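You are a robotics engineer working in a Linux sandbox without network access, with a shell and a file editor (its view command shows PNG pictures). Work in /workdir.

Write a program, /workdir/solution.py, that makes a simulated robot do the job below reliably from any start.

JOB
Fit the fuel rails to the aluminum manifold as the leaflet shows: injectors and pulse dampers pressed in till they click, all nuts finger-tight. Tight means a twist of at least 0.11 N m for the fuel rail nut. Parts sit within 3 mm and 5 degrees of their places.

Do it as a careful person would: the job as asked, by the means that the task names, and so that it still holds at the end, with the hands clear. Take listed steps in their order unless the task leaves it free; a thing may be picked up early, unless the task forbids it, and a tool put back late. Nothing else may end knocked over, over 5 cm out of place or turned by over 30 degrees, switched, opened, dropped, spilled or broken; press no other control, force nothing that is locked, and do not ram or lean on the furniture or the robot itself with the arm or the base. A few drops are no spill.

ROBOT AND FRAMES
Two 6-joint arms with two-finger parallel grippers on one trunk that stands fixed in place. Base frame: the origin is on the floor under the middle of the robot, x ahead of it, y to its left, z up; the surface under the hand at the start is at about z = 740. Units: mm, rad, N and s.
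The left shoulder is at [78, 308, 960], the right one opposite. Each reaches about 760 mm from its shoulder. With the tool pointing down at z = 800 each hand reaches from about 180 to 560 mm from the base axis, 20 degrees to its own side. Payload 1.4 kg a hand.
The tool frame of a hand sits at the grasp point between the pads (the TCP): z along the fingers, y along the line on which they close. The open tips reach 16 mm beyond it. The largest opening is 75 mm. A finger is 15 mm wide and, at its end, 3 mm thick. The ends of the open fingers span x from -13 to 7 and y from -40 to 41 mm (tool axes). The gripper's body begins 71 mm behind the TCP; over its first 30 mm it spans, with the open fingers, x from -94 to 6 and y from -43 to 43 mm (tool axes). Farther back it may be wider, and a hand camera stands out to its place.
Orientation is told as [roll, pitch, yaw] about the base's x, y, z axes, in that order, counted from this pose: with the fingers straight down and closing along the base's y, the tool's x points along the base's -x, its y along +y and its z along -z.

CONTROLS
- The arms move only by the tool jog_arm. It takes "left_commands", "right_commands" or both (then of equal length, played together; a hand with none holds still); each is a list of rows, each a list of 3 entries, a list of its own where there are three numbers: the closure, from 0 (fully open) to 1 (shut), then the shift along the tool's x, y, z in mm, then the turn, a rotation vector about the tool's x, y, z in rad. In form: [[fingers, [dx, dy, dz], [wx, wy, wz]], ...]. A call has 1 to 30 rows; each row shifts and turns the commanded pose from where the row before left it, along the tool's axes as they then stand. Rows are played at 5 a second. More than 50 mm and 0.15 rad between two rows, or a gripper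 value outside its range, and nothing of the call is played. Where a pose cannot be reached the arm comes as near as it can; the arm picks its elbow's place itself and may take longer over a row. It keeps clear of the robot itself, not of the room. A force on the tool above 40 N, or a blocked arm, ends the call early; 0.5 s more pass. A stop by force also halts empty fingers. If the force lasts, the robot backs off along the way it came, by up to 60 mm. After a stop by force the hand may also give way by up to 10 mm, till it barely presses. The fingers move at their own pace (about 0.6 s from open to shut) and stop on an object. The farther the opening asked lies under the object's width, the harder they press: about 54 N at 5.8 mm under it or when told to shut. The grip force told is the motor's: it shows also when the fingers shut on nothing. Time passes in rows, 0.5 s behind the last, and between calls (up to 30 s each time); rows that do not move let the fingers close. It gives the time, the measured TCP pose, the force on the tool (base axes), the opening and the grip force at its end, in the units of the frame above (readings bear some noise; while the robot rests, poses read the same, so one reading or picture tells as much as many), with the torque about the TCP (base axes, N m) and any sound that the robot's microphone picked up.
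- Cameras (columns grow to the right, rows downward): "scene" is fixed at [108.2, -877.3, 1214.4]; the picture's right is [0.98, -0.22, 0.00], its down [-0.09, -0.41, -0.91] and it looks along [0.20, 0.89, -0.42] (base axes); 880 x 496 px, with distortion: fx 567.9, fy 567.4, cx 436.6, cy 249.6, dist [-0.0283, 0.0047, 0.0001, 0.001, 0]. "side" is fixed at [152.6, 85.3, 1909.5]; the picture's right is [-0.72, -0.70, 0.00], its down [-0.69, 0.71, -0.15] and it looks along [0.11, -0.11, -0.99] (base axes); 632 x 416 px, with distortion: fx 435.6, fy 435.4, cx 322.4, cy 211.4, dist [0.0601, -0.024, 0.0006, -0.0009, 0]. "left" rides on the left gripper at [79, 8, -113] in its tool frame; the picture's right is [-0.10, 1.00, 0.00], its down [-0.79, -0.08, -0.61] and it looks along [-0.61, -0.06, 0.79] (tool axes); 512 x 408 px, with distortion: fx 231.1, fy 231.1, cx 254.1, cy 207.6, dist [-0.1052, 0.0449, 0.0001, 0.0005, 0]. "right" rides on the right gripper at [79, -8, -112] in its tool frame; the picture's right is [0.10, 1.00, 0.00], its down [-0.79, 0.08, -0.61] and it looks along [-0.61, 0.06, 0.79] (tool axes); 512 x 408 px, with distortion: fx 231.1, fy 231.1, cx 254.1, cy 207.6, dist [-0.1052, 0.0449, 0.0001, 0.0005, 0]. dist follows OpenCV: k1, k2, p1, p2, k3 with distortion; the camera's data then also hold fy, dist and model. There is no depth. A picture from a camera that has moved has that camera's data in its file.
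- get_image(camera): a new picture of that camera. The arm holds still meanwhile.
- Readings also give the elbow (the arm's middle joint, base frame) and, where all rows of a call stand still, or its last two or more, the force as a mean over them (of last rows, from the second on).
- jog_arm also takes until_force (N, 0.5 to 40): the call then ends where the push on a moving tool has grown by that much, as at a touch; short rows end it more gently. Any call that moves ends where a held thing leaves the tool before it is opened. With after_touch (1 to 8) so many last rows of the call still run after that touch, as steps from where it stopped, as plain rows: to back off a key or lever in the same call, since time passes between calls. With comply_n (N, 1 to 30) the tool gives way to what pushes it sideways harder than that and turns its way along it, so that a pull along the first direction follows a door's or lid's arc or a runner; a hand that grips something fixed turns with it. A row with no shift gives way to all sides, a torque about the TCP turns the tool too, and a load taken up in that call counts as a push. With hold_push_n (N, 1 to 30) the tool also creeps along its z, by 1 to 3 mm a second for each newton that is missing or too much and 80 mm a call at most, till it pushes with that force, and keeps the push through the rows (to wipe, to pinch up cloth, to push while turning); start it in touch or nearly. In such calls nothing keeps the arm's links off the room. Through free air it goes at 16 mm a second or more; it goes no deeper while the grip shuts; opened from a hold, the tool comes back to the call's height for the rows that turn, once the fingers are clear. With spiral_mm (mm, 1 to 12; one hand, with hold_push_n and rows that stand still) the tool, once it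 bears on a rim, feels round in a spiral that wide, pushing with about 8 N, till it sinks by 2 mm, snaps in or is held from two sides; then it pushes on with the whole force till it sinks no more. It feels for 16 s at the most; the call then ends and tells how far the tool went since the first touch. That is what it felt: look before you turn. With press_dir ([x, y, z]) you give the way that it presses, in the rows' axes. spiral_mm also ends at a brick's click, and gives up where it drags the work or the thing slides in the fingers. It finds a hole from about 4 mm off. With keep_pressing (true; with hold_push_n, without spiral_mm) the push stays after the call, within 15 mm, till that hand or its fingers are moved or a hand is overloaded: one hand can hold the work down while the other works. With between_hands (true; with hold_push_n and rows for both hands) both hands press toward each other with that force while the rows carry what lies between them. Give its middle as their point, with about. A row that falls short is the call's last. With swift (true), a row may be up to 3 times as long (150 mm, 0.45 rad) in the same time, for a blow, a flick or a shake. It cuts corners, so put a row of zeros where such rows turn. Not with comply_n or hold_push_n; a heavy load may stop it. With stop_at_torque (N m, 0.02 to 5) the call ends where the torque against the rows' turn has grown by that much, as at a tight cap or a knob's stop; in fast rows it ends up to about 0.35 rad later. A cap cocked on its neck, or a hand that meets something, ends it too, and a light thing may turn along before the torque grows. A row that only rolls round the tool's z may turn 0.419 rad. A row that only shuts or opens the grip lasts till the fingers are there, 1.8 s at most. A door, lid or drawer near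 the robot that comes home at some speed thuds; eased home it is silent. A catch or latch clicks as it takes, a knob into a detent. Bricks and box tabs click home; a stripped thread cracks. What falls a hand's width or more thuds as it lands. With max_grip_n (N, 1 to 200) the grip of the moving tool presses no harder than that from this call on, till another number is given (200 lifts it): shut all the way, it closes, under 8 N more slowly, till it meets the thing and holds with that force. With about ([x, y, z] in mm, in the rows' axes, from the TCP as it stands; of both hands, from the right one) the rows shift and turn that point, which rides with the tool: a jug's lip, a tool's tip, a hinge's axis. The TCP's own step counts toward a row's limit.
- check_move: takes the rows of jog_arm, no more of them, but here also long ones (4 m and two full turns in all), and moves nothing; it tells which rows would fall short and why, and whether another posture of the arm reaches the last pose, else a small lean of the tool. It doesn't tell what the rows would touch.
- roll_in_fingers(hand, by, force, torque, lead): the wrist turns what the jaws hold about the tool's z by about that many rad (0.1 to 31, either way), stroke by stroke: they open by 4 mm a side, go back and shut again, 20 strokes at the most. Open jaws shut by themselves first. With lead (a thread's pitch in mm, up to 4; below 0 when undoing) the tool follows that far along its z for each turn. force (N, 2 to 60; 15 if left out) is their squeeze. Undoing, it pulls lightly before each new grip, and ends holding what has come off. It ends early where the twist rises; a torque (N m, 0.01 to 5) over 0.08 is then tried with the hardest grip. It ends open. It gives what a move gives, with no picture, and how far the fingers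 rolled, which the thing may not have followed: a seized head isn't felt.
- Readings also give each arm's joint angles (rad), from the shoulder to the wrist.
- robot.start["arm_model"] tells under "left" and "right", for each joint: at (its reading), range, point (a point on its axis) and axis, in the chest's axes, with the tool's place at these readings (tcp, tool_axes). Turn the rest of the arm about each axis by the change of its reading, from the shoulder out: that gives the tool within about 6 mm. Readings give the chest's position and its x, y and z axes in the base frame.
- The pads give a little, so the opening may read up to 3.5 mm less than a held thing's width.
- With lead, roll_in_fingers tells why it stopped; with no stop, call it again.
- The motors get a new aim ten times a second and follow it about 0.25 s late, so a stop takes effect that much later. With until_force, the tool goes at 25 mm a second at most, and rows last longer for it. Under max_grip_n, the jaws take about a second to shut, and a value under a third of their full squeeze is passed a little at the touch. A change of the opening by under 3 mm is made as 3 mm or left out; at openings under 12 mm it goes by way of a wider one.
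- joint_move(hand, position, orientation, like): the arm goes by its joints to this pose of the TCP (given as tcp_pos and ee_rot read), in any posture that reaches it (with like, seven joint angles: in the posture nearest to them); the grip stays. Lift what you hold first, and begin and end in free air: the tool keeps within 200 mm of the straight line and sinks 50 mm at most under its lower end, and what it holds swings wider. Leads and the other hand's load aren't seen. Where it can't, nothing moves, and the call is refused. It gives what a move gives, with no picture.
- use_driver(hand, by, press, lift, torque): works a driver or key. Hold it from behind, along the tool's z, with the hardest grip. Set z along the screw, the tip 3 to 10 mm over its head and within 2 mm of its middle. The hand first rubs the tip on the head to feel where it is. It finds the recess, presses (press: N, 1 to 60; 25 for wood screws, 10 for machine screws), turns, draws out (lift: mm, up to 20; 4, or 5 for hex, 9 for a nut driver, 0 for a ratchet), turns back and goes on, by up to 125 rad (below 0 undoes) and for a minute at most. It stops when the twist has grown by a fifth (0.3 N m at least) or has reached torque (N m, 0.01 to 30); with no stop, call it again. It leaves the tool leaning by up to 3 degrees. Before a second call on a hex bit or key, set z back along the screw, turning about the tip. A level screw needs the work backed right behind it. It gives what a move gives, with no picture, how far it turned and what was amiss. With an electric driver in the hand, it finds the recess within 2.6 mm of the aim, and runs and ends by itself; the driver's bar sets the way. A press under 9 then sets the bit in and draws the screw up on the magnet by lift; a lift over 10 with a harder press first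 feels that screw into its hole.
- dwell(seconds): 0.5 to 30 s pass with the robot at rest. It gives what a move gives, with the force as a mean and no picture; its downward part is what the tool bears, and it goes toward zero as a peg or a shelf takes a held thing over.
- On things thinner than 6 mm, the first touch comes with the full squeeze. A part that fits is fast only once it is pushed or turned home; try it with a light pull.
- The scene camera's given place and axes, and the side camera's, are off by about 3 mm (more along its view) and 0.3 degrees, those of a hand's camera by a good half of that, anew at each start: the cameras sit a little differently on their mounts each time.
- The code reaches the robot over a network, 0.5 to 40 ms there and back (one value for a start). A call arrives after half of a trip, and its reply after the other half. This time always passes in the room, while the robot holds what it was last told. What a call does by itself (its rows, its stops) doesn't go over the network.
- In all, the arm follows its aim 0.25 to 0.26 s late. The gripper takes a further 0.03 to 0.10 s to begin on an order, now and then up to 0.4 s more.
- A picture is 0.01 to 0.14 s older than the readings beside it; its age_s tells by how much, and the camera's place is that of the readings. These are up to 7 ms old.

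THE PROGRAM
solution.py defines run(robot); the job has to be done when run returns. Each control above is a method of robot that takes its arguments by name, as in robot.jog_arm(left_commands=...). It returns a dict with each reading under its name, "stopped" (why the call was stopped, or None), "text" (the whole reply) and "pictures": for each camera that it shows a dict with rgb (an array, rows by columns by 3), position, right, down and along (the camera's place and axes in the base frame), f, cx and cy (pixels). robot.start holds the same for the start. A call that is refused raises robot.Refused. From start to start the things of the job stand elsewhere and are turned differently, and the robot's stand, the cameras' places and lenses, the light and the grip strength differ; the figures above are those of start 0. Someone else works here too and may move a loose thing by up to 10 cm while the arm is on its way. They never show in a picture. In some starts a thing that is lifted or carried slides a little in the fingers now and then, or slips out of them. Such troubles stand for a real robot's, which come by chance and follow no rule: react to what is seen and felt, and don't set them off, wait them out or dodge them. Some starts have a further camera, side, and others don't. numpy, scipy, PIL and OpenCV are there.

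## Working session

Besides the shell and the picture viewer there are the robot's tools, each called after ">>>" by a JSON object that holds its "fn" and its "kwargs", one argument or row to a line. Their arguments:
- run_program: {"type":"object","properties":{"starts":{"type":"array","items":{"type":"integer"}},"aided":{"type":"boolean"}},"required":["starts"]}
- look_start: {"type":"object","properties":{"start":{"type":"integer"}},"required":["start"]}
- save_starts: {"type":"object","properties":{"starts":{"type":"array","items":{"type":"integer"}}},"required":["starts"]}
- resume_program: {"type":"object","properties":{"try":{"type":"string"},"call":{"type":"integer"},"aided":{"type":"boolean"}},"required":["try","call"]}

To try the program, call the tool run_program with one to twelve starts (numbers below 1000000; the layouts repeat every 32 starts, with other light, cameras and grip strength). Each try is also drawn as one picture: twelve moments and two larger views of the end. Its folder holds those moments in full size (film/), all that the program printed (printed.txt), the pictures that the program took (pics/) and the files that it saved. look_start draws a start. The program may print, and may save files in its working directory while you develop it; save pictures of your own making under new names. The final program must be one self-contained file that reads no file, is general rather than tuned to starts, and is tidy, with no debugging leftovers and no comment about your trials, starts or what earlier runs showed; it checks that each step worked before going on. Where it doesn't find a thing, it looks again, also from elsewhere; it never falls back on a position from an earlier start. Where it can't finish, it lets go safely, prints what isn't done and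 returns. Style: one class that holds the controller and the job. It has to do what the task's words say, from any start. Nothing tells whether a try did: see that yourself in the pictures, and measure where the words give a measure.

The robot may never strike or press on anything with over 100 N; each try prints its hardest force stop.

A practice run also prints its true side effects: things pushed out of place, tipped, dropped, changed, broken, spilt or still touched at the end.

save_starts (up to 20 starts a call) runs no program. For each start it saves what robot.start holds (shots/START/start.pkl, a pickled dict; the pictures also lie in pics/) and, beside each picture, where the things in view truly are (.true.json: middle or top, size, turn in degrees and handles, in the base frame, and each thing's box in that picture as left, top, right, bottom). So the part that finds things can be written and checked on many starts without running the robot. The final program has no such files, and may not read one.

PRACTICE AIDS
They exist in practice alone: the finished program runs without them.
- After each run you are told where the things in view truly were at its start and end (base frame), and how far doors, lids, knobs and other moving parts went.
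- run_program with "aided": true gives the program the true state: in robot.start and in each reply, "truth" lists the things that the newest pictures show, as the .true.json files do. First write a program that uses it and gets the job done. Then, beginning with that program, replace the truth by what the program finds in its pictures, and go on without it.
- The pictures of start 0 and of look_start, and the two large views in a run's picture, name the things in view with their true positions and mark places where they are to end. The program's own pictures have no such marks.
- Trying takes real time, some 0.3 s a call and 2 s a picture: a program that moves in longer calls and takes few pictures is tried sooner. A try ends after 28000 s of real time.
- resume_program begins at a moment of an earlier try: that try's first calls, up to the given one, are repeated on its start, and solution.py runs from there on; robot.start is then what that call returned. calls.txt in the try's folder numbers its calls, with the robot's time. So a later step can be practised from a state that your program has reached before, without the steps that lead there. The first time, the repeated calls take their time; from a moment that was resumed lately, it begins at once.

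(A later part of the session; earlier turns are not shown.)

```bash
cd /workdir && sed -n 1,330p src/g_job.py
```

```text
# ---------------------------------------------------------------------------
# The controller and the job
# ---------------------------------------------------------------------------

SAFE_HEIGHT = 105.0
PATIENCE = 6000.0  # seconds after which the job is given up
NUT_GAP = 28.0   # the opening of the fingers as they swing back round a nut
NUT_GRIP = 32.0  # with this squeeze the fingers ride up a nut's corners at about 0.3 N m
GAZE = unit([-0.33, 0.0, 0.94])
FINEST = np.array([0.0004, 0.0005, 0.0006, 0.001, 0.0015, 0.004])


def in_reach_steps(start, poses):
    """The poses, with others put between wherever a step is too long for one row."""
    steps = [start]
    for T in poses:
        last, step = steps[-1], difference(T, steps[-1])
        count = int(max(np.linalg.norm(step[:3]) / 49, np.linalg.norm(step[3:]) / 0.148)) + 1
        steps += [nudged(last, step * k / count) for k in range(1, count + 1)]
    return steps[1:]


class Mishap(Exception):
    """A step that didn't go as planned."""


class Job:
    """Drives both arms and does the steps of the leaflet."""

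    def __init__(self, robot):
        self.robot = robot
        self.random = np.random.default_rng(0)
        self.arms = [Record(name=name, side=side, mount=usual_mount(side), errors=USUAL_ERRORS.copy(),
                            expected=USUAL_ERRORS.copy(), mount_spread=ARM_SPREAD[24:], sightings=[], closure=0.0,
                            droop=np.zeros(6), friction=DEAD_BAND.copy(), held=None, tries=0, way_out=None,
                            doubt=45.0)
                     for name, side in SIDES.items()]
        self.kinds = part_kinds()
        self.seats = seats()
        self.manifold = None
        self.bench = None
        self.fixtures = []
        self.boards = []
        self.parts = []
        self.leads = []
        self.clicks = 0
        self.trouble = None
        self.remedy = None
        self.read(robot.start)
        for arm in self.arms:
            arm.command = arm.tool
            arm.bias = view_of(robot.start["pictures"][arm.name]).pose[:3, 3] - (arm.tool @ arm.mount)[:3, 3]

    # ----- Moving -----

    def read(self, reply):
        self.reply = reply
        self.clicks += any(word in reply["text"].partition("heard:")[2] for word in ("snap", "click"))
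        for arm in self.arms:
            if arm.name + "_tcp_pos" in reply:
                axes = Rotation.from_euler("xyz", reply[arm.name + "_ee_rot"]).as_matrix()
                arm.tool = pose(axes, reply[arm.name + "_tcp_pos"]) @ FINGERS_DOWN
                arm.angles = backward(arm.side, arm.tool)
                arm.force = np.array(reply[arm.name + "_force"])
                arm.moment = np.array(reply[arm.name + "_moment"])
                arm.opening = reply[arm.name + "_gripper_width"]

    def pull(self, arm):
        return np.nan_to_num(np.tanh((backward(arm.side, arm.command) - arm.angles) / 0.002))

    def posture(self, arm):
        return true_frames(arm, arm.angles, self.pull(arm))

    def tool(self, arm):
        return self.posture(arm)[6]

    def play(self, arm, commands, **options):
        """Plays commanded poses as rows."""
        while len(commands):
            rows, commands = [], in_reach_steps(arm.command, commands)
            for T in commands[:30]:
                step = inverse(arm.command) @ T
                move, twist = step[:3, 3].round(1), turn_of(step).round(4)
                rows.append([arm.closure, move.tolist(), twist.tolist()])
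                arm.command = arm.command @ shift(move) @ turn(twist)
            commands = commands[30:]
            self.read(self.robot.jog_arm(**{arm.name + "_commands": rows}, **options))
            short = [float(mm) for mm in re.findall(r"short by ([\d.]+) mm", self.reply["text"])]
            stopped = self.reply["stopped"] or max(short, default=0) > 1.5 and "out of reach"
            if stopped or short:
                self.anchor(arm)
            if arm.held and (arm.opening < 3 or stopped and "left the tool" in stopped):
                self.lose(arm)
                raise Mishap("the part has left the fingers")
            if stopped:
                raise Mishap(stopped)

    def anchor(self, arm):
        """Makes the commanded pose known again."""
        T = arm.tool
        try:
            self.read(self.robot.joint_move(hand=arm.name, position=T[:3, 3].tolist(), orientation=Rotation.from_matrix(
                (T @ FINGERS_DOWN)[:3, :3]).as_euler("xyz").tolist()))
        except self.robot.Refused:
            self.read(self.robot.dwell(seconds=0.5))
        arm.command = T

    def follow(self, arm, path, speed=1.0, rest=1, push=0.0, **options):
        """Runs along joint readings with eased ends, leading the joints by their friction and their delay.

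        With push, the tool bears down on what it touches with that force.
        """
        path = np.vstack([arm.angles, path])
        effort = np.maximum(np.linalg.norm(np.diff(forward(arm.side, path)[:, :3, 3], axis=0), axis=1) / 44,
                            np.linalg.norm(np.diff(path, axis=0), axis=1) / 0.15)
        along = np.r_[0, np.cumsum(effort + 1e-9)]
        count = int(along[-1] / speed) + 1
        while True:
            pace = np.minimum(np.minimum(np.arange(1, count + 1), np.arange(count, 0, -1)), 3.0)
            share = np.r_[0, np.cumsum(pace) / pace.sum(), np.ones(rest)]
            angles = np.stack([np.interp(share * along[-1], along, column) for column in path.T], 1)
            steps, ways = np.diff(angles, axis=0), [np.zeros(6)]
            for step in steps:
                ways.append(np.where(np.abs(step) > 1e-4, np.sign(step), ways[-1]))
            chain = frames(arm.side, angles[1:])
            lead = joint_lag(arm, angles[1:], np.array(ways[1:]), torques(chain, chain[:, 6, :3, 3], -push * Z))
            ahead = np.vstack([steps[1:], np.zeros(6)])
            lead += 5 * JOINT_DELAY * np.sign(steps) * np.minimum(np.abs(steps), np.abs(ahead)) * (steps * ahead > 0)
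            commands = forward(arm.side, angles[1:] + lead)
            if len(in_reach_steps(commands[0], commands[1:])) < len(commands):
                break
            count += 1 + count // 12
        arm.ways = ways[-1]
        self.play(arm, commands, **options)

    def learn_lag(self, arm, before):
        """After a move through free air, takes what the joints trail by as their droop and friction."""
        trail = np.nan_to_num(backward(arm.side, arm.command) - arm.angles)
        miss = np.clip(trail - joint_lag(arm, arm.angles, arm.ways), -0.008, 0.008)
        miss *= (arm.angles - before) * arm.ways > 0.0015
        arm.droop = arm.droop + 0.15 * miss
        arm.friction = np.clip(arm.friction + 0.07 * arm.ways * miss, 0.3 * DEAD_BAND, 2 * DEAD_BAND)

    def readings_along(self, arm, targets):
        """Joint readings along straight lines from the tool's true pose through the targets."""
        poses = [self.tool(arm)]
        for target in targets:
            start, step = poses[-1], difference(target, poses[-1])
            count = int(np.linalg.norm(step[:3]) / 8 + np.linalg.norm(step[3:]) / 0.05) + 1
            poses += [nudged(start, step * k / count) for k in range(1, count + 1)]
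        angles = readings_for(arm, np.array(poses))
        still = np.abs(angles - angles[0]).max(0) < FINEST
        return np.where(still, arm.angles, arm.angles + angles[1:] - angles[0]
                        + arm.errors[18:24] * (self.pull(arm) - np.sign(angles[-1] - angles[-2])))

    def glide(self, arm, *targets, speed=0.3, rest=1, **options):
        """Moves the tool along straight lines through these poses."""
        path = self.readings_along(arm, targets)
        if (slack(arm, path) < -0.025).any():
            raise Mishap("out of reach")
        self.follow(arm, path, speed, rest, **options)

    def settle(self, arm, target, back, tolerance=0.7, point=(0, 0, 0), tries=3):
        """Comes to a pose through free air from a step back, again and again till a point of the tool is near enough.

        Gives the shift by which the aim has to be led there.
        """
        aim = np.zeros(3)
        for attempt in range(tries):
            self.glide(arm, shift(aim + back) @ target, shift(aim) @ target)
            self.learn_lag(arm, readings_for(arm, shift(aim + back) @ target))
            miss = apply(target, point) - apply(self.tool(arm), point)
            if np.linalg.norm(miss) > 25:
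                raise Mishap("the hand is held back")
            if np.linalg.norm(miss - 0.7 * unit(back) * (unit(back) @ miss)) < tolerance * (1 + 0.15 * attempt):
                break
            aim = np.clip(aim + 0.45 * miss, -3, 3)
        log("      settle", attempt + 1, miss)
        return shift(aim)

    def bear(self, arm, goals, forces, point=(0, 0, 0), **options):
        """Row by row, commands the tool to stand at the goals and push with the forces at one of its points."""
        angles = readings_for(arm, np.array(goals))
        chain = frames(arm.side, angles)
        load = torques(chain, chain[:, 6, :3] @ np.r_[point, 1], np.array(forces, float)[:, None])
        commands = forward(arm.side, angles + arm.errors[12:18] * load + joint_lag(arm, angles, 0.0, load))
        self.play(arm, commands, **options)

    def grip(self, arm, opening, **options):
        arm.closure = float(np.clip(1 - opening / WIDEST, 0, 1))
        self.play(arm, [arm.command] * 2, **options)

    def scene(self, arm=None, without=()):
        """All that stands about, for an arm that has to keep clear of it."""
        things = [(TRUNK, np.eye(4)), *self.fixtures] + [(MANIFOLD, self.manifold)] * (self.manifold is not None)
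        things += [(board.shape, T) for board, T in self.boards]
        things += [(part.kind.shape, part.pose) for part in self.parts
                   if not any(part is other for other in (*without, *(a.held for a in self.arms)))]
        if arm:
            other = self.other(arm)
            things += self.shapes_of(other) + [(HAND_GUARD, self.tool(other)), *self.loads()] * bool(other.held)
        return things

    def other(self, arm):
        return self.arms[arm is self.arms[0]]

    def shapes_of(self, arm):
        chain = self.posture(arm)
        return hand_scene(chain[6], arm.opening) + [(shape, chain[k]) for k, shape in LINK_SHAPES]

    def room(self, arm, angles, scene):
        """The least clearance of an arm, with what it holds, in each of these postures."""
        load = np.zeros((0, 4))
        if arm.held:
            balls = arm.held.kind.balls
            load = np.c_[apply(inverse(arm.grasp), balls[:, :3]), balls[:, 3]]
        return room_for(arm, angles, scene, max(arm.opening, WIDEST * (1 - arm.closure)), load)

    def route(self, arm, goal, care):
        """A path of joint readings to the goal that keeps clear of everything, or None; care scales the margins."""
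        scene, start = self.scene(arm), arm.angles
        wanted = min(care * (arm.doubt + 10), 28)
        ends = np.minimum(self.room(arm, np.array([start, goal]), scene) - 1, wanted)
        points = forward(arm.side, np.array([start, goal]))[:, :3, 3]
        inland = min(*bench_margin(self.bench, points) - 10, 70) if arm.held else None

        def leg(a, b):
            return np.linspace(a, b, int(np.abs((b - a) * [500, 500, 400, 240, 180, 100]).sum() / 22) + 2)[1:]

        def clear(a, b):
            path = leg(a, b)
            spots = forward(arm.side, path)[:, :3, 3]
            apart = np.linalg.norm(spots[:, None] - points, axis=2)
            apart = care * (apart + 60 * np.linalg.norm(path[:, None] - [start, goal], axis=2))
            high = spots[:, 2] >= np.minimum((points[:, 2] - 12 + 0.5 * apart).min(1), BENCH + SAFE_HEIGHT)
            if inland is not None and bench_margin(self.bench, spots).min() < inland:
                return False
            return high.all() and (self.room(arm, path, scene) >= np.minimum((ends + 0.12 * apart).min(1), wanted)).all()

        def lifted(angles):
            T = forward(arm.side, angles)
            inward = unit((shoulder(arm.side) - T[:3, 3]) * [1, 1, 0]) * np.sign(angles[1])
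            tries = backward(arm.side, np.array([shift(up * Z + back * inward) @ T for up in (70, 150) for back in (0, 50)]))
            return list(tries[slack(arm, tries) > 0])

        nodes = [start, goal, *lifted(start), *lifted(goal)]
        known = {}
        for _ in range(3):
            apart = np.linalg.norm((np.array(nodes)[:, None] - nodes) * [2, 2, 2, 1, 1, 1], axis=2) + 0.3
            while True:
                for (i, j), free in known.items():
                    apart[i, j] = apart[j, i] = apart[i, j] if free else 0
                before = dijkstra(apart, indices=1, return_predecessors=True)[1]
                if before[0] < 0:
                    break
                order = [0]
                while order[-1] != 1:
                    order.append(before[order[-1]])
                for i, j in zip(order, order[1:]):
                    if not known.setdefault((i, j), (i, j) in known or clear(nodes[i], nodes[j])):
                        break
                else:
                    return np.vstack([leg(nodes[i], nodes[j]) for i, j in zip(order, order[1:])])
            for low, high, spread, count in ((-0.1, 1.1, 0.35, 5), (0, 0, 0.15, 2), (1, 1, 0.15, 2)):
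                tries = start + self.random.uniform(low, high, (60, 1)) * (goal - start)
                tries += spread * self.random.normal(-np.eye(6)[1], 1, (60, 6))
                tries = tries[slack(arm, tries) > 0]
                if len(tries):
                    nodes += list(tries[np.argsort(-self.room(arm, tries, scene), kind="stable")[:count]])
        return None

    def travel(self, arm, goal):
        """Goes to joint readings through free air."""
        if slack(arm, goal) < -0.05:
            raise Mishap("out of reach")
        path = next((path for path in (self.route(arm, goal, care) for care in (1, 0.5, 0.2)) if path is not None), None)
        if path is None:
            log("no route", arm.name, arm.angles, goal, self.room(arm, np.array([arm.angles, goal]), self.scene(arm)))
            raise Mishap("no clear way")
        self.follow(arm, path, rest=2)
        self.learn_lag(arm, path[max(len(path) - 4, 0)])

    def park(self, arm):
        goal = np.array([0.9 * arm.side, -0.1, 0.35, -0.5, 0, 0])
        if np.abs(arm.angles - goal).max() > 0.1:
            self.travel(arm, goal)

    def go(self, arm, goal):
        """Travels to joint readings, with the other arm out of the way."""
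        self.park(self.other(arm))
        self.travel(arm, goal)

    def attempt(self, step, *arguments):
        """Does a step and gives whether it worked; after a mishap the hands back off from their work."""
        try:
            step(*arguments)
            return True
        except (Mishap, self.robot.Refused) as mishap:
            log("MISHAP", step.__name__, mishap)
            self.trouble = mishap
        for arm in self.arms:
            way_out, arm.way_out = arm.way_out, None
            if way_out:
                self.attempt(way_out)
        return False

    # ----- Looking -----

    def look(self, arm):
        """A picture from the hand, placed by what is known of the arm's errors."""
        for _ in range(4):
            view = view_of(self.robot.get_image(camera=arm.name)["pictures"][arm.name])
            drift = view.pose[:3, 3] - (arm.tool @ usual_mount(arm.side))[:3, 3] - arm.bias
            if np.linalg.norm(drift) < 0.7:
                arm.bias += 0.3 * drift
                break
            log("   drift", drift)
            self.play(arm, [arm.command])
        view.arm, view.angles, view.pull = arm, arm.angles, self.pull(arm)
        view.wood = wood_tint(view)
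        view.opening = arm.opening
        self.placed(view)
        view.own = [(shape, inverse(view.pose) @ T) for shape, T in
                    hand_scene(self.tool(arm), arm.opening) + self.shapes_of(self.other(arm))]
        keep(view)
        return view

    def placed(self, view):
```

```bash
cd /workdir && sed -n 330,604p src/g_job.py
```

```text
    def placed(self, view):
        view.pose = true_frames(view.arm, view.angles, view.pull)[6] @ true_mount(view.arm)
        return view

    def viewpoints(self, arm, point, distances, count=400, without=(), lowest=SAFE_HEIGHT):
        """Random clear postures in which the hand's camera has the point in plain sight."""
        draw = self.random.uniform
        T = tool_at((0, 0, 0), heading(point - shoulder(arm.side)) + draw(-1, 1, count), draw(-0.4, 0.9, count),
                    draw(-1.8, 1.8, count))
        T[:, :3, 3] = point - (T[:, :3, :3] @ (arm.mount[:3, 3] + GAZE * draw(*distances, (count, 1)))[..., None])[..., 0]
        angles = readings_for(arm, T)
        able = (slack(arm, angles) > 0.08) & (angles[:, 2] > -0.85) & (T[:, 2, 3] > BENCH + lowest)
        rays = (T[able] @ arm.mount)[:, :3, 3] - point
        angles = angles[able][cast(point, unit(rays), self.scene(without=without))[0] > np.linalg.norm(rays, axis=1)]
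        scene = self.scene(arm if self.other(arm).held else None)
        return angles[self.room(arm, angles, scene) > min(arm.doubt + 10, 29)] if len(angles) else angles

    def fixed_views(self, fresh=True):
        """Pictures from the cameras that stand in the room."""
        pictures = {name: picture for name, picture in self.robot.start["pictures"].items() if name not in SIDES}
        if fresh:
            pictures = {name: self.robot.get_image(camera=name)["pictures"][name] for name in pictures}
        views = [view_of(picture) for picture in pictures.values()]
        for view in views:
            view.wood = wood_tint(view)
        return views

    def find_manifold(self, views):
        """Seeks the manifold all over these pictures; gives whether it was found."""
        prior = stiffness([20, 20, 0.1], [1e-3, 1e-3, 0.1])
        scene = [thing for arm in self.arms for thing in self.shapes_of(arm)] * (self.manifold is not None)
        best = max((fit([view], MANIFOLD, spot_manifold(view), prior, scene, (4, 3, 2, 2)) for view in views),
                   key=lambda found: found.score)
        log("manifold", best.scores, best.pose[:3, 3], heading(best.pose[:3, 0]))
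        if best.score > 0.3:
            self.move_manifold(best.pose)
        return best.score > 0.3

    def move_manifold(self, T):
        """Lists the manifold, with all that is fitted to it, at a new pose."""
        for part in self.parts:
            if part.seat:
                part.pose = levelled(T) @ inverse(self.manifold) @ part.pose
        self.manifold = levelled(T)
        self.bench = self.manifold if self.bench is None else self.bench

    def seek_manifold(self):
        """Looks for the manifold with the arms out of the way, then from the hands."""
        for arm in self.arms:
            self.attempt(self.park, arm)
        if self.find_manifold(self.fixed_views()):
            return
        for arm in self.arms:
            self.go(arm, backward(arm.side, tool_at((380, 80 * arm.side, BENCH + 230), -0.3 * arm.side, 0.1)))
            if self.find_manifold([self.look(arm)]):
                return
            self.park(arm)
        raise Mishap("the manifold isn't seen")

    def fit_mount(self, arm):
        """Finds how the camera sits on its mount from the open fingertips in its picture."""
        view = view_of(self.robot.start["pictures"][arm.name])
        view.pose, view.size = arm.mount, np.array([view.size[0], 262])
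        tips = body([solid("robot", apply(T, s.corners)) for shape, T in hand_scene(np.eye(4), arm.opening)[1:]
                     for s in shape.solids])
        prior = pivoted(np.diag(ARM_SPREAD[24:] ** -2.0), arm.mount[:3, 3])
        found = fit([view], tips, np.eye(4), prior, [(PALM, np.eye(4))], reaches=(5, 4, 3, 2, 2))
        log("mount", found.score, difference(inverse(found.pose) @ arm.mount, arm.mount))
        if found.score > 0.4:
            arm.mount = inverse(found.pose) @ arm.mount
            arm.mount_spread = np.r_[0.3, 0.2, 0.3, 0.002, 0.002, 0.002]

    def sight_manifold(self, view):
        """Fits the manifold in a hand's picture and adds that to the arm's sightings."""
        arm, best = view.arm, None
        for attempt in range(12 if arm.doubt > 10 else 2):
            guess = nudged(self.manifold, np.r_[self.random.normal(0, arm.doubt / 3 * (attempt > 0), 3), 0, 0, 0])
            found = fit([view], MANIFOLD, guess, stiffness(arm.doubt, arm.doubt / 500), most=400,
                        reaches=(20, 14, 10, 8, 5, 3) if arm.doubt > 10 or attempt else (6, 4))
            found = fit([view], MANIFOLD, found.pose, stiffness(20, 0.1), reaches=(3, 2, 2), most=1000)
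            best = found if best is None or found.score > best.score else best
            if best.score > 0.55:
                break
        log("sight", arm.name, attempt, round(best.score, 2), round(best.count), difference(best.pose, self.manifold) * [1, 1, 1, 57, 57, 57])
        if best.score < 0.45 or best.count < 80:
            return False
        spread = np.linalg.inv(best.seen + stiffness(20, 0.1)) + np.linalg.inv(stiffness(0.3, 0.001))
        arm.sightings.append(Record(angles=view.angles, pull=view.pull, seen=inverse(view.pose) @ best.pose,
                                    root=np.linalg.cholesky(np.linalg.inv(spread)).T))
        misses = refine_arm(arm, self.manifold, (0.01, 0.01, 1e-4))
        arm.doubt = max(3.0, 45 / len(arm.sightings) ** 1.3)
        log("   misses", misses)
        return True

    def calibrate(self, arm, count=10):
        """Learns the arm's errors from pictures of the manifold, taken in postures as unlike as can be."""
        taken, views = [], []
        for attempt in range(2 * count):
            if len(arm.sightings) >= count:
                break
            reach = (290, 340) if len(arm.sightings) < 2 else (200, 300)
            options = np.vstack([self.viewpoints(arm, apply(self.manifold, (0, y * arm.side, PORT_TOP + 1)), reach, 150)
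                                 for y in (-20, 30, 80)])
            if not len(options):
                continue
            weights = np.array([3, 1.5, 1.5, 1.2, 1.2, 0.5])
            novelty = np.linalg.norm((options[:, None] - np.reshape(taken, (-1, 6))) * weights, axis=2).min(1, initial=9)
            goal = options[np.argmax(novelty - 0.2 * np.abs(options - arm.angles).max(1))]
            taken.append(goal)
            if self.attempt(self.go, arm, goal):
                views.append(self.look(arm))
                self.sight_manifold(views[-1])
        return [self.placed(view) for view in views]

    def find_leaflet(self, views):
        """Finds the standing leaflet by the foot of its sheet, and keeps the room behind it."""
        ys = np.linspace(-204, 204, 28)
        paper = [(3, y, 14) for y in ys] + [(3 + 0.58 * up, y, 14 + up) for y in (-205, 205) for up in (5, 10, 15, 20)]
        bench = [(-12, y, 0) for y in ys] + [(3 + 0.58 * up, y, 14 + up) for y in (-218, 218) for up in (0, 3, 6, 9)]
        mark, T = climb(contrast(views, "paper", paper, bench), self.manifold[None] @ shift(220, 0, 0), (45, 110, 0.1),
                        2500, (1, 0.15, 0.08, 0.04, 0.02))
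        log("leaflet", mark, T[:2, 3], heading(T[:3, 0]))
        if mark > 0.12:
            self.fixtures = [(wedge(218), T)]

    def sweep(self, cells, enough):
        """Yields pictures from the hands till all but enough of these points of the bench have been in plain sight."""
        cells = cells[clearance(cells, self.scene()) > 0]
        for arm in self.arms:
            mine, left = cells[:, 1] * arm.side >= 0, np.ones(len(cells), bool)
            while (mine & left).sum() > enough:
                todo = cells[mine & left]
                aims = todo[self.random.integers(len(todo), size=10)]
                options = np.vstack([self.viewpoints(arm, aim, (220, 330), 120) for aim in aims])
                if not len(options):
                    break
                gains = well_placed(true_frames(arm, options)[:, 6] @ arm.mount, todo).sum(1)
                gains = gains / (1 + 0.25 * np.abs(options - arm.angles).max(1))
                if gains.max() < 1 or not self.attempt(self.go, arm, options[gains.argmax()]):
                    break
                view = self.look(arm)
                seen = well_placed(view.pose, cells) & shown(view, cells, self.scene())
                log("sweep", arm.name, len(todo), round(gains.max()), (seen & mine & left).sum())
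                yield view
                if not (seen & mine & left).any():
                    break
                left &= ~seen
            cells = cells[left]
            self.attempt(self.park, arm)

    def levels_at(self, point, doubt=10.0):
        """The heights of the surfaces on which something may rest near a point."""
        for board, T in self.boards:
            within = (board.half - np.abs(apply(inverse(T), point)[:2])).min()
            if within > -doubt:
                return [BENCH + board.height] + [BENCH] * int(within < doubt)
        return [BENCH]

    def sockets(self, kind):
        """The poses in which a part of this kind stands in a hole of a board."""
        sunk = {"injector": (RACK, 7.6, COLLAR), "spacer": (TRAY, 8.7, 14.0), "damper": (TRAY, 5.5, 9.9)}
        return [T @ shift(x, y, board.height - sunk[kind.name][2]) for board, T in self.boards for x, y, r in board.holes
                if kind.name in sunk and board is sunk[kind.name][0] and r == sunk[kind.name][1]]

    def identify(self, view, patch, paint, known=()):
        """The fit of a resting part of this paint that best explains a patch, or None."""
        tries = list(known)
        for kind in self.kinds.values():
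            if kind.paint == paint and patch.area < 9 * kind.area:
                rests = [set_down(kind, swing(rest.up, Z), level * Z) for rest in kind.rests
                         for level in self.levels_at(patch.spot, 20)]
                if kind.name == "spacer" and BENCH + TRAY.height in self.levels_at(patch.spot, 20):
                    rests += [shift(0, 0, BENCH + TRAY.height - sunk) for sunk in (7, 14)]
                for group, most in [([rest], 2) for rest in rests] if paint == "brass" else [(rests, 4)]:
                    tries += [(kind, T @ spin(2, yaw)) for T in guesses(view, kind, patch, group, most)
                              for yaw in ((0, 0.35, 0.7) if kind.name == "nut" and abs(T[2, 2]) > 0.9 else (0,))]
                for socket in self.sockets(kind):
                    if np.linalg.norm(project(view, apply(socket, kind.spots.mean(0))) - patch.middle) < 14 * patch.scale:
                        tries += [(kind, T) for T in guesses(view, kind, patch, [socket], 2)]
        return best_rest(view, patch, tries, self.scene(without=self.loose()))

    def notice(self, view, reach=380.0):
        """Adds the parts that a picture shows newly or better than before, and forgets those that it shows gone."""
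        mask_known(view, self.scene(without=self.loose()) + self.loads(), self.bench)
        near = np.array([shift(x, y, 0) for x in (-5, 0, 5) for y in (-5, 0, 5)])
        for part in self.loose():
            spots = apply(part.pose, part.kind.spots)
            if well_placed(view.pose, spots).all() and shown(view, spots, self.scene(without=[part]) + self.loads()).all():
                if showing(view, part.kind.paint, project(view, apply_all(near, spots))).mean(1).max() < 0.25:
                    log("gone", part.kind.name, part.pose[:3, 3])
                    self.forget(part)
                    self.leads.append(spots.mean(0))
        for kind in (self.kinds[name] for name in ("rail", "injector", "nut", "spacer")):
            for patch in patches(view, kind, reach):
                there = [part for part in self.loose() if kind.paint in ("black", part.kind.paint)
                         and touches(view, part, patch)]
                if len(there) > 1 or there and (there[0].kind.paint != kind.paint or there[0].worth > 0.6 * patch.scale):
                    continue
                found = self.identify(view, patch, kind.paint, [(part.kind, part.pose) for part in there])
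                if (found and found.merit > (0.35 if kind.paint == "black" else 0.1)
                        and bench_margin(self.bench, apply(found.pose, found.kind.shape.middle)) > 4):
                    self.enter(found, found.merit * found.visible * patch.scale, there)

    def enter(self, found, worth, same):
        """Lists a newly fitted part, unless a better sighting claims its patch or its room."""
        spots = apply(found.pose, found.kind.spots)
        same = same + [part for part in self.loose() if part.kind.paint == found.kind.paint
                       and (clearance(spots, [(part.kind.shape, part.pose)]) < 1).mean() > 0.1]
        if all(worth > part.worth for part in same):
            part = same[0] if same else Record(seat=None, shunned=[], seen_from=0 * Z)
            self.parts = [other for other in self.parts if not any(other is old for old in same)] + [part]
            part.kind, part.pose, part.merit, part.worth = found.kind, found.pose, found.merit * found.visible, worth

    def loads(self):
        """What the hands hold, as part of a scene."""
        return [(arm.held.kind.shape, self.tool(arm) @ inverse(arm.grasp)) for arm in self.arms if arm.held]

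    def look_at(self, part, point, distances, demerit, arms):
        """A near picture of a part by the first of these arms that can take it, from the way with the least demerit."""
        for arm in arms:
            options = self.viewpoints(arm, point, distances, 1200, [part], 45)
            if not arm.held and len(options):
                ways = unit((true_frames(arm, options)[:, 6] @ arm.mount)[:, :3, 3] - point)
                if self.attempt(self.go, arm, options[np.argmin(demerit(ways) + 0.4 * np.abs(options - arm.angles).max(1))]):
                    return self.look(arm)
        return None

    def inspect(self, part):
        """Takes a close look at a loose part from a new side; gives whether it is still listed."""
        middle, steep = apply(part.pose, part.kind.shape.middle), 0.45 if part.kind.paint == "brass" else 0.78
        view = self.look_at(part, middle, (210, 260) if part.kind.name == "rail" else (150, 200),
                            lambda ways: 6 * np.abs(ways[:, 2] - steep) + 2 * np.maximum(ways @ part.seen_from - 0.5, 0),
                            sorted(self.arms, key=lambda arm: -arm.side * middle[1]))
        if view:
            part.worth, part.seen_from = min(part.worth, 0.15), unit(view.pose[:3, 3] - middle)
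            self.notice(view)
        if part.worth <= 0.15:
            self.forget(part)
        return self.listed(part)

    def survey(self):
        """Finds the boards and the loose parts."""
        views = list(self.sweep(bench_cells(self.bench), 12))
        boards = [(board, find_board(views, board, self.manifold)) for board in (RACK, TRAY)]
        self.boards = [(board, T) for board, T in boards if T is not None]
        while views:
            self.notice(views.pop())
        for part in sorted(self.loose(), key=lambda part: part.pose[1, 3]):
            if part.merit < 0.45 and self.listed(part):
                self.inspect(part)
        self.leads = []
        log("PARTS", *[f"\n  {p.kind.name} {apply(p.pose, p.kind.shape.middle).round()} up {p.pose[2, 2]:.1f} m {p.merit:.2f} w {p.worth:.2f}" for p in self.parts])

    def search(self, kind):
        """Looks for the missing parts of a kind: round the places where things were lost, else all over the bench."""
        cells, leads, self.leads = bench_cells(self.bench), self.leads, []
        regions = [cells[np.linalg.norm(cells[:, :2] - lead[:2], axis=1) < reach] for lead in leads for reach in (50, 140)]
        wanted = sum(seat.part is None for seat in self.seats[kind.name]) if leads else len(self.loose(kind)) + 1
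        for region in regions or [cells]:
            if len(self.loose(kind)) < wanted:
                for view in self.sweep(region, len(region) // 150):
                    self.notice(view)
                    if len(self.loose(kind)) >= wanted:
                        break
        self.leads = []

    def listed(self, part):
        return any(part is other for other in self.parts)

    def forget(self, part):
        self.parts = [other for other in self.parts if other is not part]

    def loose(self, kind=None):
        return [part for part in self.parts if part.seat is None and (kind is None or part.kind is kind)
                and not any(part is arm.held for arm in self.arms)]
```

```bash
cd /workdir && cat src/d_parts.py src/f_plan.py
```

```text
# ---------------------------------------------------------------------------
# The things of the job, each with its z axis up as it is fitted and its origin at its foot
# ---------------------------------------------------------------------------

PLATE_FOOT, PLATE_TOP, BOSS_TOP, PORT_TOP, POST_TOP, STUD_TOP = 1.8, 9.8, 31.4, 55.7, 62.0, 110.9
BORES = [(x, y) for x in (66, -66) for y in (-90, 0, 90)]
STUDS = [(x, y) for x in (90, -90) for y in (-45, 45)]
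ALONG_X = turn(Y * np.pi / 2)


def mark(radius, height, x=0.0, y=0.0):
    """The dark mouth of a round hole."""
    return rod("hole", radius, height - 0.1, height + 0.05, shift(x, y, 0))


def manifold_shape():
    solids = [slab("alloy", 84, 146, PLATE_FOOT, PLATE_TOP, 14), slab("alloy", 42, 128, PORT_TOP - 7, PORT_TOP, 14)]
    for x, y in BORES:
        port = shift(20 * np.sign(x), y, 0)
        solids += [slab("alloy", 18.5, 32, PLATE_TOP, PORT_TOP - 7, 10, port),
                   slab("hole", 14.7, 27.8, PORT_TOP - 0.1, PORT_TOP + 0.05, 9.6, port),
                   rod("alloy", 12.8, PLATE_TOP, BOSS_TOP, shift(x, y, 0)), mark(7.3, BOSS_TOP, x, y)]
    for x, y in STUDS:
        at = shift(x, y, 0)
        solids += [rod("alloy", 15, PLATE_FOOT, PLATE_TOP, at), lathe("alloy", [(PLATE_TOP, 12), (21.8, 8.9)], at),
                   rod("alloy", 8.9, PLATE_TOP, POST_TOP, at), rod("black", 3.4, POST_TOP, STUD_TOP - 13.7, at),
                   lathe("black", [(STUD_TOP - 13.7, 3.72), (STUD_TOP - 1.5, 3.72), (STUD_TOP, 2.2)], at),
                   mark(4.13, PLATE_TOP, 66 * np.sign(x), 132 * np.sign(y))]
    return body(solids, 3)


MANIFOLD = manifold_shape()
LEAFLET_LEAN = 0.53
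LEAFLET = body([slab("paper", 0.5, 210, 0, 297, place=shift(0, 0, 9) @ turn(LEAFLET_LEAN * Y))], 6)


def wedge(half_width):
    """The room that the leaflet and its stand take, from the foot of its face back."""
    return body([solid("paper", [(x, y, z) for y in (-half_width, half_width)
                                 for x, z in ((-6, 0), (148, 268), (170, 268), (170, 0))])], 999)


def injector_shape():
    plug = [(x, y, z) for x in (6, 20.7) for y in (-6.1, 6.1) for z in (37, 48.6)]
    return body([lathe("black", [(0, 3.7), (3.2, 5.8), (14.4, 5.8)]),
                 lathe("seal", [(6.4, 5.8), (7.2, 6.9), (9.1, 6.9), (9.9, 5.8)]),
                 rod("steel", 9.3, 14.4, 17.2), rod("steel", 8.2, 17.2, 25.4),
                 lathe("teal", [(25.4, 8.2), (48.5, 8.2), (49.5, 7.2)]), rod("teal", 5.2, 49.5, 56),
                 lathe("black", [(55.9, 6.0), (56.8, 6.9), (58.8, 6.9), (59.7, 6.0)]),
                 lathe("teal", [(59.7, 6.4), (62, 6.4), (64, 4.5)]), solid("teal", plug)], 1.5)


def spacer_shape():
    return body([lathe("black", [(0, 7.1), (0.6, 7.6), (36.4, 7.6), (37, 7.1)]),
                 mark(4.2, 37), rod("hole", 4.2, -0.05, 0.1)], 1.5)


def rail_shape():
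    axis = shift(0, 0, 22.7) @ ALONG_X
    solids = [rod("red", 8.25, -107.7, 132.2, axis), rod("red", 8.6, 28, 41.8, shift(118, 0, 0)),
              rod("steel", 3.0, -128.5, -107.7, axis, 12)]
    solids += [lathe("red", [(0, 9.2), (1.2, 10.1), (14, 10.1), (17, 7)], shift(x, 0, 0)) for x in (-90, 0, 90)]
    for x in (-45, 45):
        eye, root = rod("red", 10.8, 28.3, 30.9, shift(x, -24, 0)), slab("red", 10.8, 1, 28.3, 30.9, 0, shift(x, -2, 0))
        solids += [solid("red", np.vstack([eye.corners, root.corners])), mark(4.4, 30.9, x, -24)]
    return body(solids, 2.5)


def nut_shape(sides=6, radius=7.55):
    return body([lathe("brass", [(0, 8.1), (1.3, 8.1), (3.2, 6.5)]),
                 lathe("brass", [(1, radius), (10, radius), (10.8, radius - 0.8)], sides=sides),
                 mark(3.3, 10.8), rod("hole", 3.3, -0.05, 0.1)], 1.0)


ROUND_NUT = nut_shape(24, 7.1)


def damper_shape():
    return body([lathe("brass", [(0, 3), (1.3, 4.1), (9.9, 4.1)]),
                 lathe("brass", [(9.9, 12.7), (11.2, 15), (17.5, 15.2), (23.9, 14.8), (27, 12.2)])], 1.5)


PLAY = 9.0  # how much wider than the part the fingers usually stand as they come and go


def inside_pad(points):
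    """How far inside the outline of a finger's face these points lie, in the tool's axes."""
    x, z = points[..., 0], points[..., 2]
    return np.minimum.reduce([FINGER[0, 0] - z, FINGER[0, 1] - x, z + 60,
                              0.8 * (x - np.interp(-z, -FINGER[:, 0], FINGER[:, 2]))])


def pinches(shape, tools, give=0.45):
    """Of these tool poses in a part's axes, those that pinch it well: centred on it, with their widths and demerits."""
    found, surface = [], shape.points[shape.paints != PAINT["hole"]]
    for T in tools:
        points = apply(inverse(T), surface)
        depth = inside_pad(points)
        if depth.max() < 2.4 or points[np.abs(points[:, 1]) < 45, 2].min() < -55:
            continue
        faces, contacts = [], []
        for way in (-1, 1):
            out = way * points[:, 1]
            faces.append(out[depth > -1.2].max())
            contacts.append(np.flatnonzero((depth > 0) & (out > faces[-1] - give)))
        if min(map(len, contacts)) < 1:
            continue
        spots = [points[rows][:, ::2] for rows in contacts]
        lengths = [np.hypot(*np.ptp(s, axis=0)) for s in spots]
        hold = min(depth[rows].max() for rows in contacts)
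        askew = np.maximum(spots[0].min(0), spots[1].min(0)) - np.minimum(spots[0].max(0), spots[1].max(0))
        if hold > 2.4 and askew.max() < 0.3 and sum(faces) < 66:
            found.append((T @ shift(0, (faces[1] - faces[0]) / 2, 0), sum(faces),
                          14 / hold ** 2 + 4 / (min(lengths) + 2) + 0.002 * np.hypot(*spots[0].mean(0) - [0, 6]) ** 2))
    tools, widths, demerits = zip(*found) if found else (np.zeros((0, 4, 4)), (), ())
    return Record(tools=np.array(tools), widths=np.array(widths), demerits=np.array(demerits),
                  plays=np.full(len(widths), PLAY))


def grasps_of(shape, lines, leans, give=0.45):
    """The usual grasps. Each line is a frame whose y is a way to close through its origin; the tool leans about it."""
    bites = (-2, 0, 2), (0, 0, 7), (1, 0, 11)
    return pinches(shape, [line @ spin(1, lean) @ FINGERS_DOWN @ shift(np.negative(bite))
                           for line, lean, bite in itertools.product(lines, np.radians(leans), bites)], give)


def kind_of(name, shape, paint, rests, area, lines, leans, balls, twins=(np.eye(4),), pinched=None, give=0.45):
    """A kind of part; twins leave it alike.

    Each rest is a way in its own axes that may point up as it lies, a toll, and the tilt from which it falls into it.
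    """
    painted, pinched = body([s for s in shape.solids if s.paint == PAINT[paint]], 99), pinched or shape
    points = np.random.default_rng(0).uniform(painted.corners.min(0), painted.corners.max(0), (6000, 3))
    depth = clearance(points, [(painted, np.eye(4))])
    return Record(name=name, shape=shape, paint=paint, area=area, round=len(twins) > 1, twins=np.array(twins),
                  rests=[Record(up=unit(up), toll=toll, tilt=tilt) for up, toll, tilt in rests], balls=np.array(balls, float),
                  spots=points[(depth < -0.5) & (depth > -2)][:90], pinched=pinched, give=give,
                  grasps=grasps_of(pinched, lines, leans, give))


SPINS = spin(2, np.radians(np.arange(0, 360, 15)))
LEANS = sorted({way * lean for lean in (0, 12, 24, 33, 40, 45, 50, 57, 66, 78, 90) for way in (-1, 1)})
ALL_ROUND = sorted({half + lean for lean in LEANS for half in (0, 180)} - {270})


def part_kinds():
    tube = [shift(x, 0, 22.7) @ spin(0, np.radians(tilt)) @ half for x in (-68, -20, 0, 20, 68)
            for tilt in range(-48, 49, 8) for half in SPINS[::12]]
    return {kind.name: kind for kind in [
        kind_of("injector", injector_shape(), "teal", [((-0.16, side, -0.02), 0, 0) for side in (1, -1)], 550,
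                [shift(0, 0, z) @ T for z in (30, 42.8) for T in SPINS], LEANS,
                [(0, 0, z, 8) for z in range(8, 60, 8)] + [(14, 0, 43, 8)]),
        kind_of("spacer", spacer_shape(), "black", [(Z, 0, 0), (X, 5, 0)], 300,
                [shift(0, 0, z) for z in (18.5, 28)], LEANS, [(0, 0, z, 7.6) for z in (7.6, 15, 22, 29.4)],
                [*SPINS, *(turn(np.pi * X, 18.5 * Z) @ SPINS)]),
        kind_of("rail", rail_shape(), "red", [(Z, 0, 0)], 3000, tube, (-40, -28, -14, 0, 14, 28, 40),
                [(x, 0, 22.7, 9) for x in range(-122, 130, 13)] + [(x, 0, 10, 10) for x in (-90, 0, 90)]
                + [(x, -26, 29.6, 9) for x in (-45, 45)] + [(118, 0, 34, 9)]),
        kind_of("nut", nut_shape(), "brass", [(Z, 0, 0.6), (-Z, 0, 0), (Y - 0.16 * Z, 2, 0.35)], 150,
                [shift(0, 0, z) for z in (3.5, 7.3, 9.5)], ALL_ROUND, [(0, 0, 5.4, 8)], SPINS, ROUND_NUT, 1.1),
        kind_of("damper", damper_shape(), "brass", [(Z, 6, 0), (-Z, 0, 0), (X, 3, 0.17)], 600,
                [shift(0, 0, 17.5)], ALL_ROUND, [(0, 0, 17, 15), (0, 0, 4, 4)], SPINS)]}


def turning_grasp(lean):
    """A grasp on a nut's flats from above, with the fingertips just over its flange."""
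    T = spin(1, lean) @ FINGERS_DOWN
    rim = apply(T, [(x, 0, z) for z, x in (*FINGER[2::-1, :2], *FINGER[:3, ::2])])
    low = rim[:, 2].argmin()
    level = rim[low, 2] + 5
    sides = [np.interp(level, edge[:, 2], edge[:, 0]) for edge in (rim[low::-1], rim[low:])]
    return shift(-np.clip(np.mean(sides), rim[low, 0] - 5, rim[low, 0] + 5), 0, 3.8 - rim[low, 2]) @ T


TURNING_GRASPS = [turning_grasp(lean) for lean in np.radians(np.arange(-54, 55, 6))]


def board(half_x, half_y, height, usual, holes):
    """A wooden tray with its holes (x, y, radius), and its usual place beside the manifold."""
    shape = body([slab("wood", half_x, half_y, 0, height, 4), *[mark(r, height, x, y) for x, y, r in holes]], 3)
    return Record(shape=shape, half=np.array([half_x, half_y]), height=height, usual=usual, holes=np.array(holes))


RACK = board(89, 70, 22.4, (-16, 286), [(x, y, 7.6) for x in (-58, 0, 58) for y in (-24.5, 37.5)])
TRAY = board(95, 97.5, 16, (-16, -300), [(x, y, 8.7) for x in (62, 7.5) for y in (60.5, 8)]
             + [(x, -54, 5.5) for x in (65.5, 1.5)])
COLLAR = 14.4
ACROSS_PLUG = 28.9
RAIL_FOOT = POST_TOP + 37 - 28.3
TAB_TOP = RAIL_FOOT + 30.9
PITCH = 1.25


def seats():
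    """Where each part belongs, in the manifold's axes, how deep that place is, and at what heights it may stand there."""
    rails = [shift(66, 0, RAIL_FOOT) @ spin(2, np.pi / 2), shift(-66, 0, RAIL_FOOT) @ spin(2, -np.pi / 2)]
    places = {"injector": ([shift(x, y, BOSS_TOP - COLLAR) @ spin(2, -np.pi / 2) for x, y in BORES], COLLAR, [2]),
              "spacer": ([shift(x, y, POST_TOP) for x, y in STUDS], STUD_TOP - POST_TOP, [0, 5, 12, 20, 28, 36]),
              "rail": (rails, 12.0, [0, 4, 8, 12]),
              "nut": ([shift(x, y, TAB_TOP + 8) for x, y in STUDS], STUD_TOP - TAB_TOP - 8, [-8, -5.3, -2.7, 0]),
              "damper": ([T @ shift(118, 0, 41.8 - 9.9) for T in rails], 9.9, [0, 3, 6])}
    return {name: [Record(place=T, depth=depth, heights=heights, part=None, done=False, firm=0, shunned=[]) for T in poses]
            for name, (poses, depth, heights) in places.items()}


# ---------------------------------------------------------------------------
# Planning: the cheapest chain of grasps and set-downs that takes a part to its seat
# ---------------------------------------------------------------------------

STAND_OFF = 30.0  # how far back along the fingers the hand comes from
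HOVER = 12.0     # how high a part hangs over the mouth of its place


def site(T, depth=0.0, toll=0.0, anchor=None, shunned=(), width=None, tipped=()):
    """A pose in which a part can be taken or left, with the width across which it is best held there.

    Shunned lists the arms and tool poses that failed there. From the tipped poses, the part falls into this one.
    """
    return Record(pose=T, depth=depth, toll=toll, anchor=anchor, shunned=shunned, width=width, tipped=tipped)


def strain(arm, angles):
    """The demerit of postures near a joint's limit or with the elbow nearly straight."""
    return 1.5 * np.exp(-np.maximum(slack(arm, angles), 0) / 0.06) + 2 * np.maximum(-0.6 - angles[..., 2], 0)


def approach_poses(tools, depth):
    """For each grasping tool pose: itself, the stand-off behind it, and two on its way up."""
    rises = np.zeros((2, len(tools), 4, 4))
    rises[..., 2, 3] = np.multiply.outer([0.5, 1.0], depth + HOVER + 4)
    return np.stack([tools, tools @ shift(0, 0, -STAND_OFF), *(tools + rises)])


def joined(*tables):
    """Records of arrays, end to end."""
    return Record(**{name: np.concatenate([getattr(table, name) for table in tables]) for name in vars(tables[0])})


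def picked(table, rows):
    return Record(**{name: column[rows] for name, column in vars(table).items()})


def makeshift_grasps(arms, part, depth, scene, random, count=40000):
    """Grasps drawn at random that reach a part in an awkward place, the best first."""
    kind, draw = part.kind, random.uniform
    long = int(kind.name != "rail") * 2
    low, high = kind.shape.corners[:, long].min(), kind.shape.corners[:, long].max()
    lines = spin(long, draw(-np.pi, np.pi, count))
    lines[:, :3, 3] = 22.7 * Z if kind.name == "rail" else 0
    lines[:, long, 3] = draw(low + 2, high - 2, count)
    if kind.name != "rail" and abs(part.pose[2, 2]) < 0.9:
        lines[::5] = shift(0, 0, (low + high) / 2) @ spin(0, np.pi / 2)
    bites = np.tile(np.eye(4), (count, 1, 1))
    bites[:, 0, 3], bites[:, 2, 3] = draw(-4, 5, count), np.minimum(draw(-13, -3, count), draw(-13, 3, count))
    tools = lines @ spin(1, draw(-np.pi, np.pi, count)) @ FINGERS_DOWN @ bites
    axes = part.pose[2, :3] @ tools[:, :3, :3]
    tools = tools[(axes[:, 2] < -0.38) & (np.abs(axes[:, 1]) < 0.7)]
    found = []
    for arm in arms:
        able = tools[slack(arm, readings_for(arm, part.pose @ tools, sag=False)) > 0]
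        grasps = pinches(kind.pinched, able[:1500], kind.give)
        grasps.plays = np.minimum(draw(4.5, 11, len(grasps.plays)), WIDEST - grasps.widths)
        angles = readings_for(arm, approach_poses(part.pose @ grasps.tools, np.full(len(grasps.plays), depth)))
        able = (slack(arm, angles) > 0).all(0)
        grasps, angles = picked(grasps, able), angles[:, able]
        if able.any():
            gap = room_for(arm, angles, scene, grasps.widths + grasps.plays, horizon=8).min(0)
            grasps.demerits += 1 + 12 / grasps.plays + 3 * (part.pose[2, :3] @ grasps.tools[:, :3, :3])[:, 1] ** 2
            cost = grasps.demerits + crowding(gap) + strain(arm, angles).max(0)
            found.append(picked(grasps, np.argsort(cost)[:min(np.isfinite(cost).sum(), 25)]))
    return found


def likeliest(sight, touches, reach, doubt):
    """The level shift at which a hole most likely is, after it wasn't found within reach of these touches.

    A picture tells least along its line of sight, and shows a held part a little too near.
    """
    ahead = unit(sight * [1, 1, 0])
    along, across = np.mgrid[-7:7:0.2, -5:5:0.2].reshape(2, -1)
    spots = np.outer(along, ahead) + np.outer(across, np.cross(Z, ahead))
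    belief = (6 * doubt ** 2 + ((along + 0.7 * sight @ ahead) / (0.8 + sight @ ahead)) ** 2 + (across / 0.8) ** 2) ** -4
    for touch in touches:
        belief *= 1 - 0.8 * np.exp(-((spots - touch) ** 2).sum(1) / reach ** 2)
    return spots[belief.argmax()]


def crowding(gap, least=0.3):
    """The demerit of a narrow gap."""
    return np.where(gap > least, 1.5 * np.exp(-np.maximum(gap, -9) / 2), np.inf)


def possible_holds(arms, kind, sites, grasps, free):
    """All ways of holding the part at each site that an arm can reach with the hand above the bench.

    The fingers close nearly level, but for the grasps that are marked as free.
    """
    poses = (np.array([T for s in sites for T in (s.pose, *s.tipped)])[:, None] @ kind.twins).reshape(-1, 4, 4)
    owner, variant = np.repeat([(k, n) for k, s in enumerate(sites) for n in range(1 + len(s.tipped))], len(kind.twins), 0).T
    ups = poses[:, 2, :3]
    slope = 0.78 if kind.name == "rail" else 0.02 if kind.round else 0.3
    slope = np.where(owner < 2, max(slope, 0.14), slope)
    rows, grasp = np.nonzero((ups @ grasps[:, :3, 2].T < -0.38)
                             & (np.abs(ups @ grasps[:, :3, 1].T) < np.maximum(slope[:, None], 0.7 * free)))
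    tools = poses[rows] @ grasps[grasp]
    edge = HAND_BALLS[np.abs(HAND_BALLS[:, 0] + 20) > 10]
    above = (tools[:, 2, ::2] @ edge[:, :3:2].T - edge[:, 3]).min(1) + tools[:, 2, 3] > BENCH + 0.5
    rows, grasp, tools = rows[above], grasp[above], tools[above]
    found = []
    for index, arm in enumerate(arms):
        angles = readings_for(arm, tools, sag=False)
        able = slack(arm, angles) > 0
        found.append((rows[able], grasp[able], np.full(able.sum(), index), strain(arm, angles[able]), angles[able, 2]))
    rows, grasp, arm, cost, elbow = map(np.concatenate, zip(*found))
    return Record(poses=poses, rows=rows, site=owner[rows], tipped=variant[rows] > 0, grasp=grasp, arm=arm, cost=cost,
                  elbow=elbow)


def plan_moves(arms, kind, sites, scene, more=(), held=None):
    """The cheapest way from sites[0] to sites[1], as a cost and a list of holds that take and leave in turn.

    More grasps than the usual may be given. With held, an arm's index, the way begins in that hand, in the last grasp.
    """
    table = joined(kind.grasps, *more)
    grasps, widths, demerits = table.tools, table.widths, table.demerits
    h = possible_holds(arms, kind, sites, grasps, np.arange(len(grasps)) >= len(kind.grasps.tools))
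    hold, depth = h.grasp * len(arms) + h.arm, np.array([s.depth for s in sites])[h.site]
    cost = h.cost + 1.5 + demerits[h.grasp] + np.array([s.toll for s in sites])[h.site] / 2 + 1.0 * h.tipped
    if sites[1].width:
        cost += 4.0 * (h.site == 1) * (np.abs(widths[h.grasp] - sites[1].width) > 0.4)
    if kind.name == "nut":
        cost += (h.site == 1) * 16 / np.bincount(hold, h.site == 1)[hold].clip(1)
    cost += (h.site == 1) * (16.0 if kind.name in ("nut", "damper") else 8.0) * np.maximum(-0.55 - h.elbow, 0)
    for index in (0, 1):
        for arm, tool in sites[index].shunned:
            rows = np.flatnonzero((h.site == index) & (h.arm == (arm is arms[1])))
            unlike = (((h.poses[h.rows[rows]] @ grasps[h.grasp[rows]] - tool)[:, :3] * [1, 1, 1, 0.02]) ** 2).sum((1, 2))
            cost[rows] += 3.0 * np.exp(-unlike / 0.3)
    present, held = (None, False) if held is None else ((len(grasps) - 1) * len(arms) + held, True)
    if held:
        cost[(h.site == 0) | ((h.grasp == len(grasps) - 1) & (hold != present))] = np.inf
    checked = np.isinf(cost)

    def distances(source, may_hold, may_stand, first_hold=None):
        to_site, to_hold = np.full(len(sites), np.inf), np.full(len(grasps) * len(arms), np.inf)
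        if first_hold is None:
            to_site[source] = 0
        else:
            to_hold[first_hold] = 0
        for _ in range(5):
            np.minimum.at(to_hold, hold, np.where(may_hold, to_site[h.site] + cost, np.inf))
            np.minimum.at(to_site, h.site, np.where(may_stand, to_hold[hold] + cost, np.inf))
        return to_site, to_hold

    while True:
        out_site, out_hold = distances(0, (h.site != 1) & ~h.tipped, True, present)
        back_site, back_hold = distances(1, h.site != 0, ~h.tipped)
        if np.isinf(out_site[1]):
            return np.inf, []
        taking, leaving = np.where(h.tipped, np.inf, cost + back_hold[hold]), cost + back_site[h.site]
        chain = [] if held else [np.argmin(np.where(h.site == 0, taking, np.inf))]
        while len(chain) < 1 or len(chain) % 2 != held or h.site[chain[-1]] != 1:
            if len(chain) % 2 != held:
                chain.append(np.argmin(np.where(hold == (hold[chain[-1]] if chain else present), leaving, np.inf)))
            else:
                chain.append(np.argmin(np.where(h.site == h.site[chain[-1]], taking, np.inf)))
        if checked[chain].all():
            return out_site[1], [Record(arm=arms[h.arm[k]], site=sites[h.site[k]], pose=h.poses[h.rows[k]],
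                                        grasp=grasps[h.grasp[k]], width=widths[h.grasp[k]],
                                        play=table.plays[h.grasp[k]], tipped=h.tipped[k]) for k in chain]
        through = np.where(checked, np.inf, np.minimum(out_site[h.site] + taking, out_hold[hold] + leaving))
        batch = np.union1d(np.argsort(through)[:120], chain)
        batch = batch[~checked[batch]]
        checked[batch] = True
        for index, arm in enumerate(arms):
            rows = batch[h.arm[batch] == index]
            angles = readings_for(arm, approach_poses(h.poses[h.rows[rows]] @ grasps[h.grasp[rows]], depth[rows]))
            able = (slack(arm, angles) > 0).all(0)
            cost[rows[~able]] = np.inf
            rows, angles = rows[able], angles[:, able]
            if len(rows):
                gap = room_for(arm, angles, scene, (widths + table.plays)[h.grasp[rows]], horizon=8).min(0)
                cost[rows] += crowding(gap, np.where(hold[rows] == present, -1.5, 0.3)) + 0.3 * strain(arm, angles[1:]).max(0)
                middle = apply(sites[0].pose, kind.shape.middle)
                sights = (true_frames(arm, angles[1])[:, 6] @ arm.mount)[:, :3, 3] - middle
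                hidden = cast(middle, unit(sights), scene)[0] < np.linalg.norm(sights, axis=1)
                cost[rows] += 6.0 * hidden * (h.site[rows] == 0)
```

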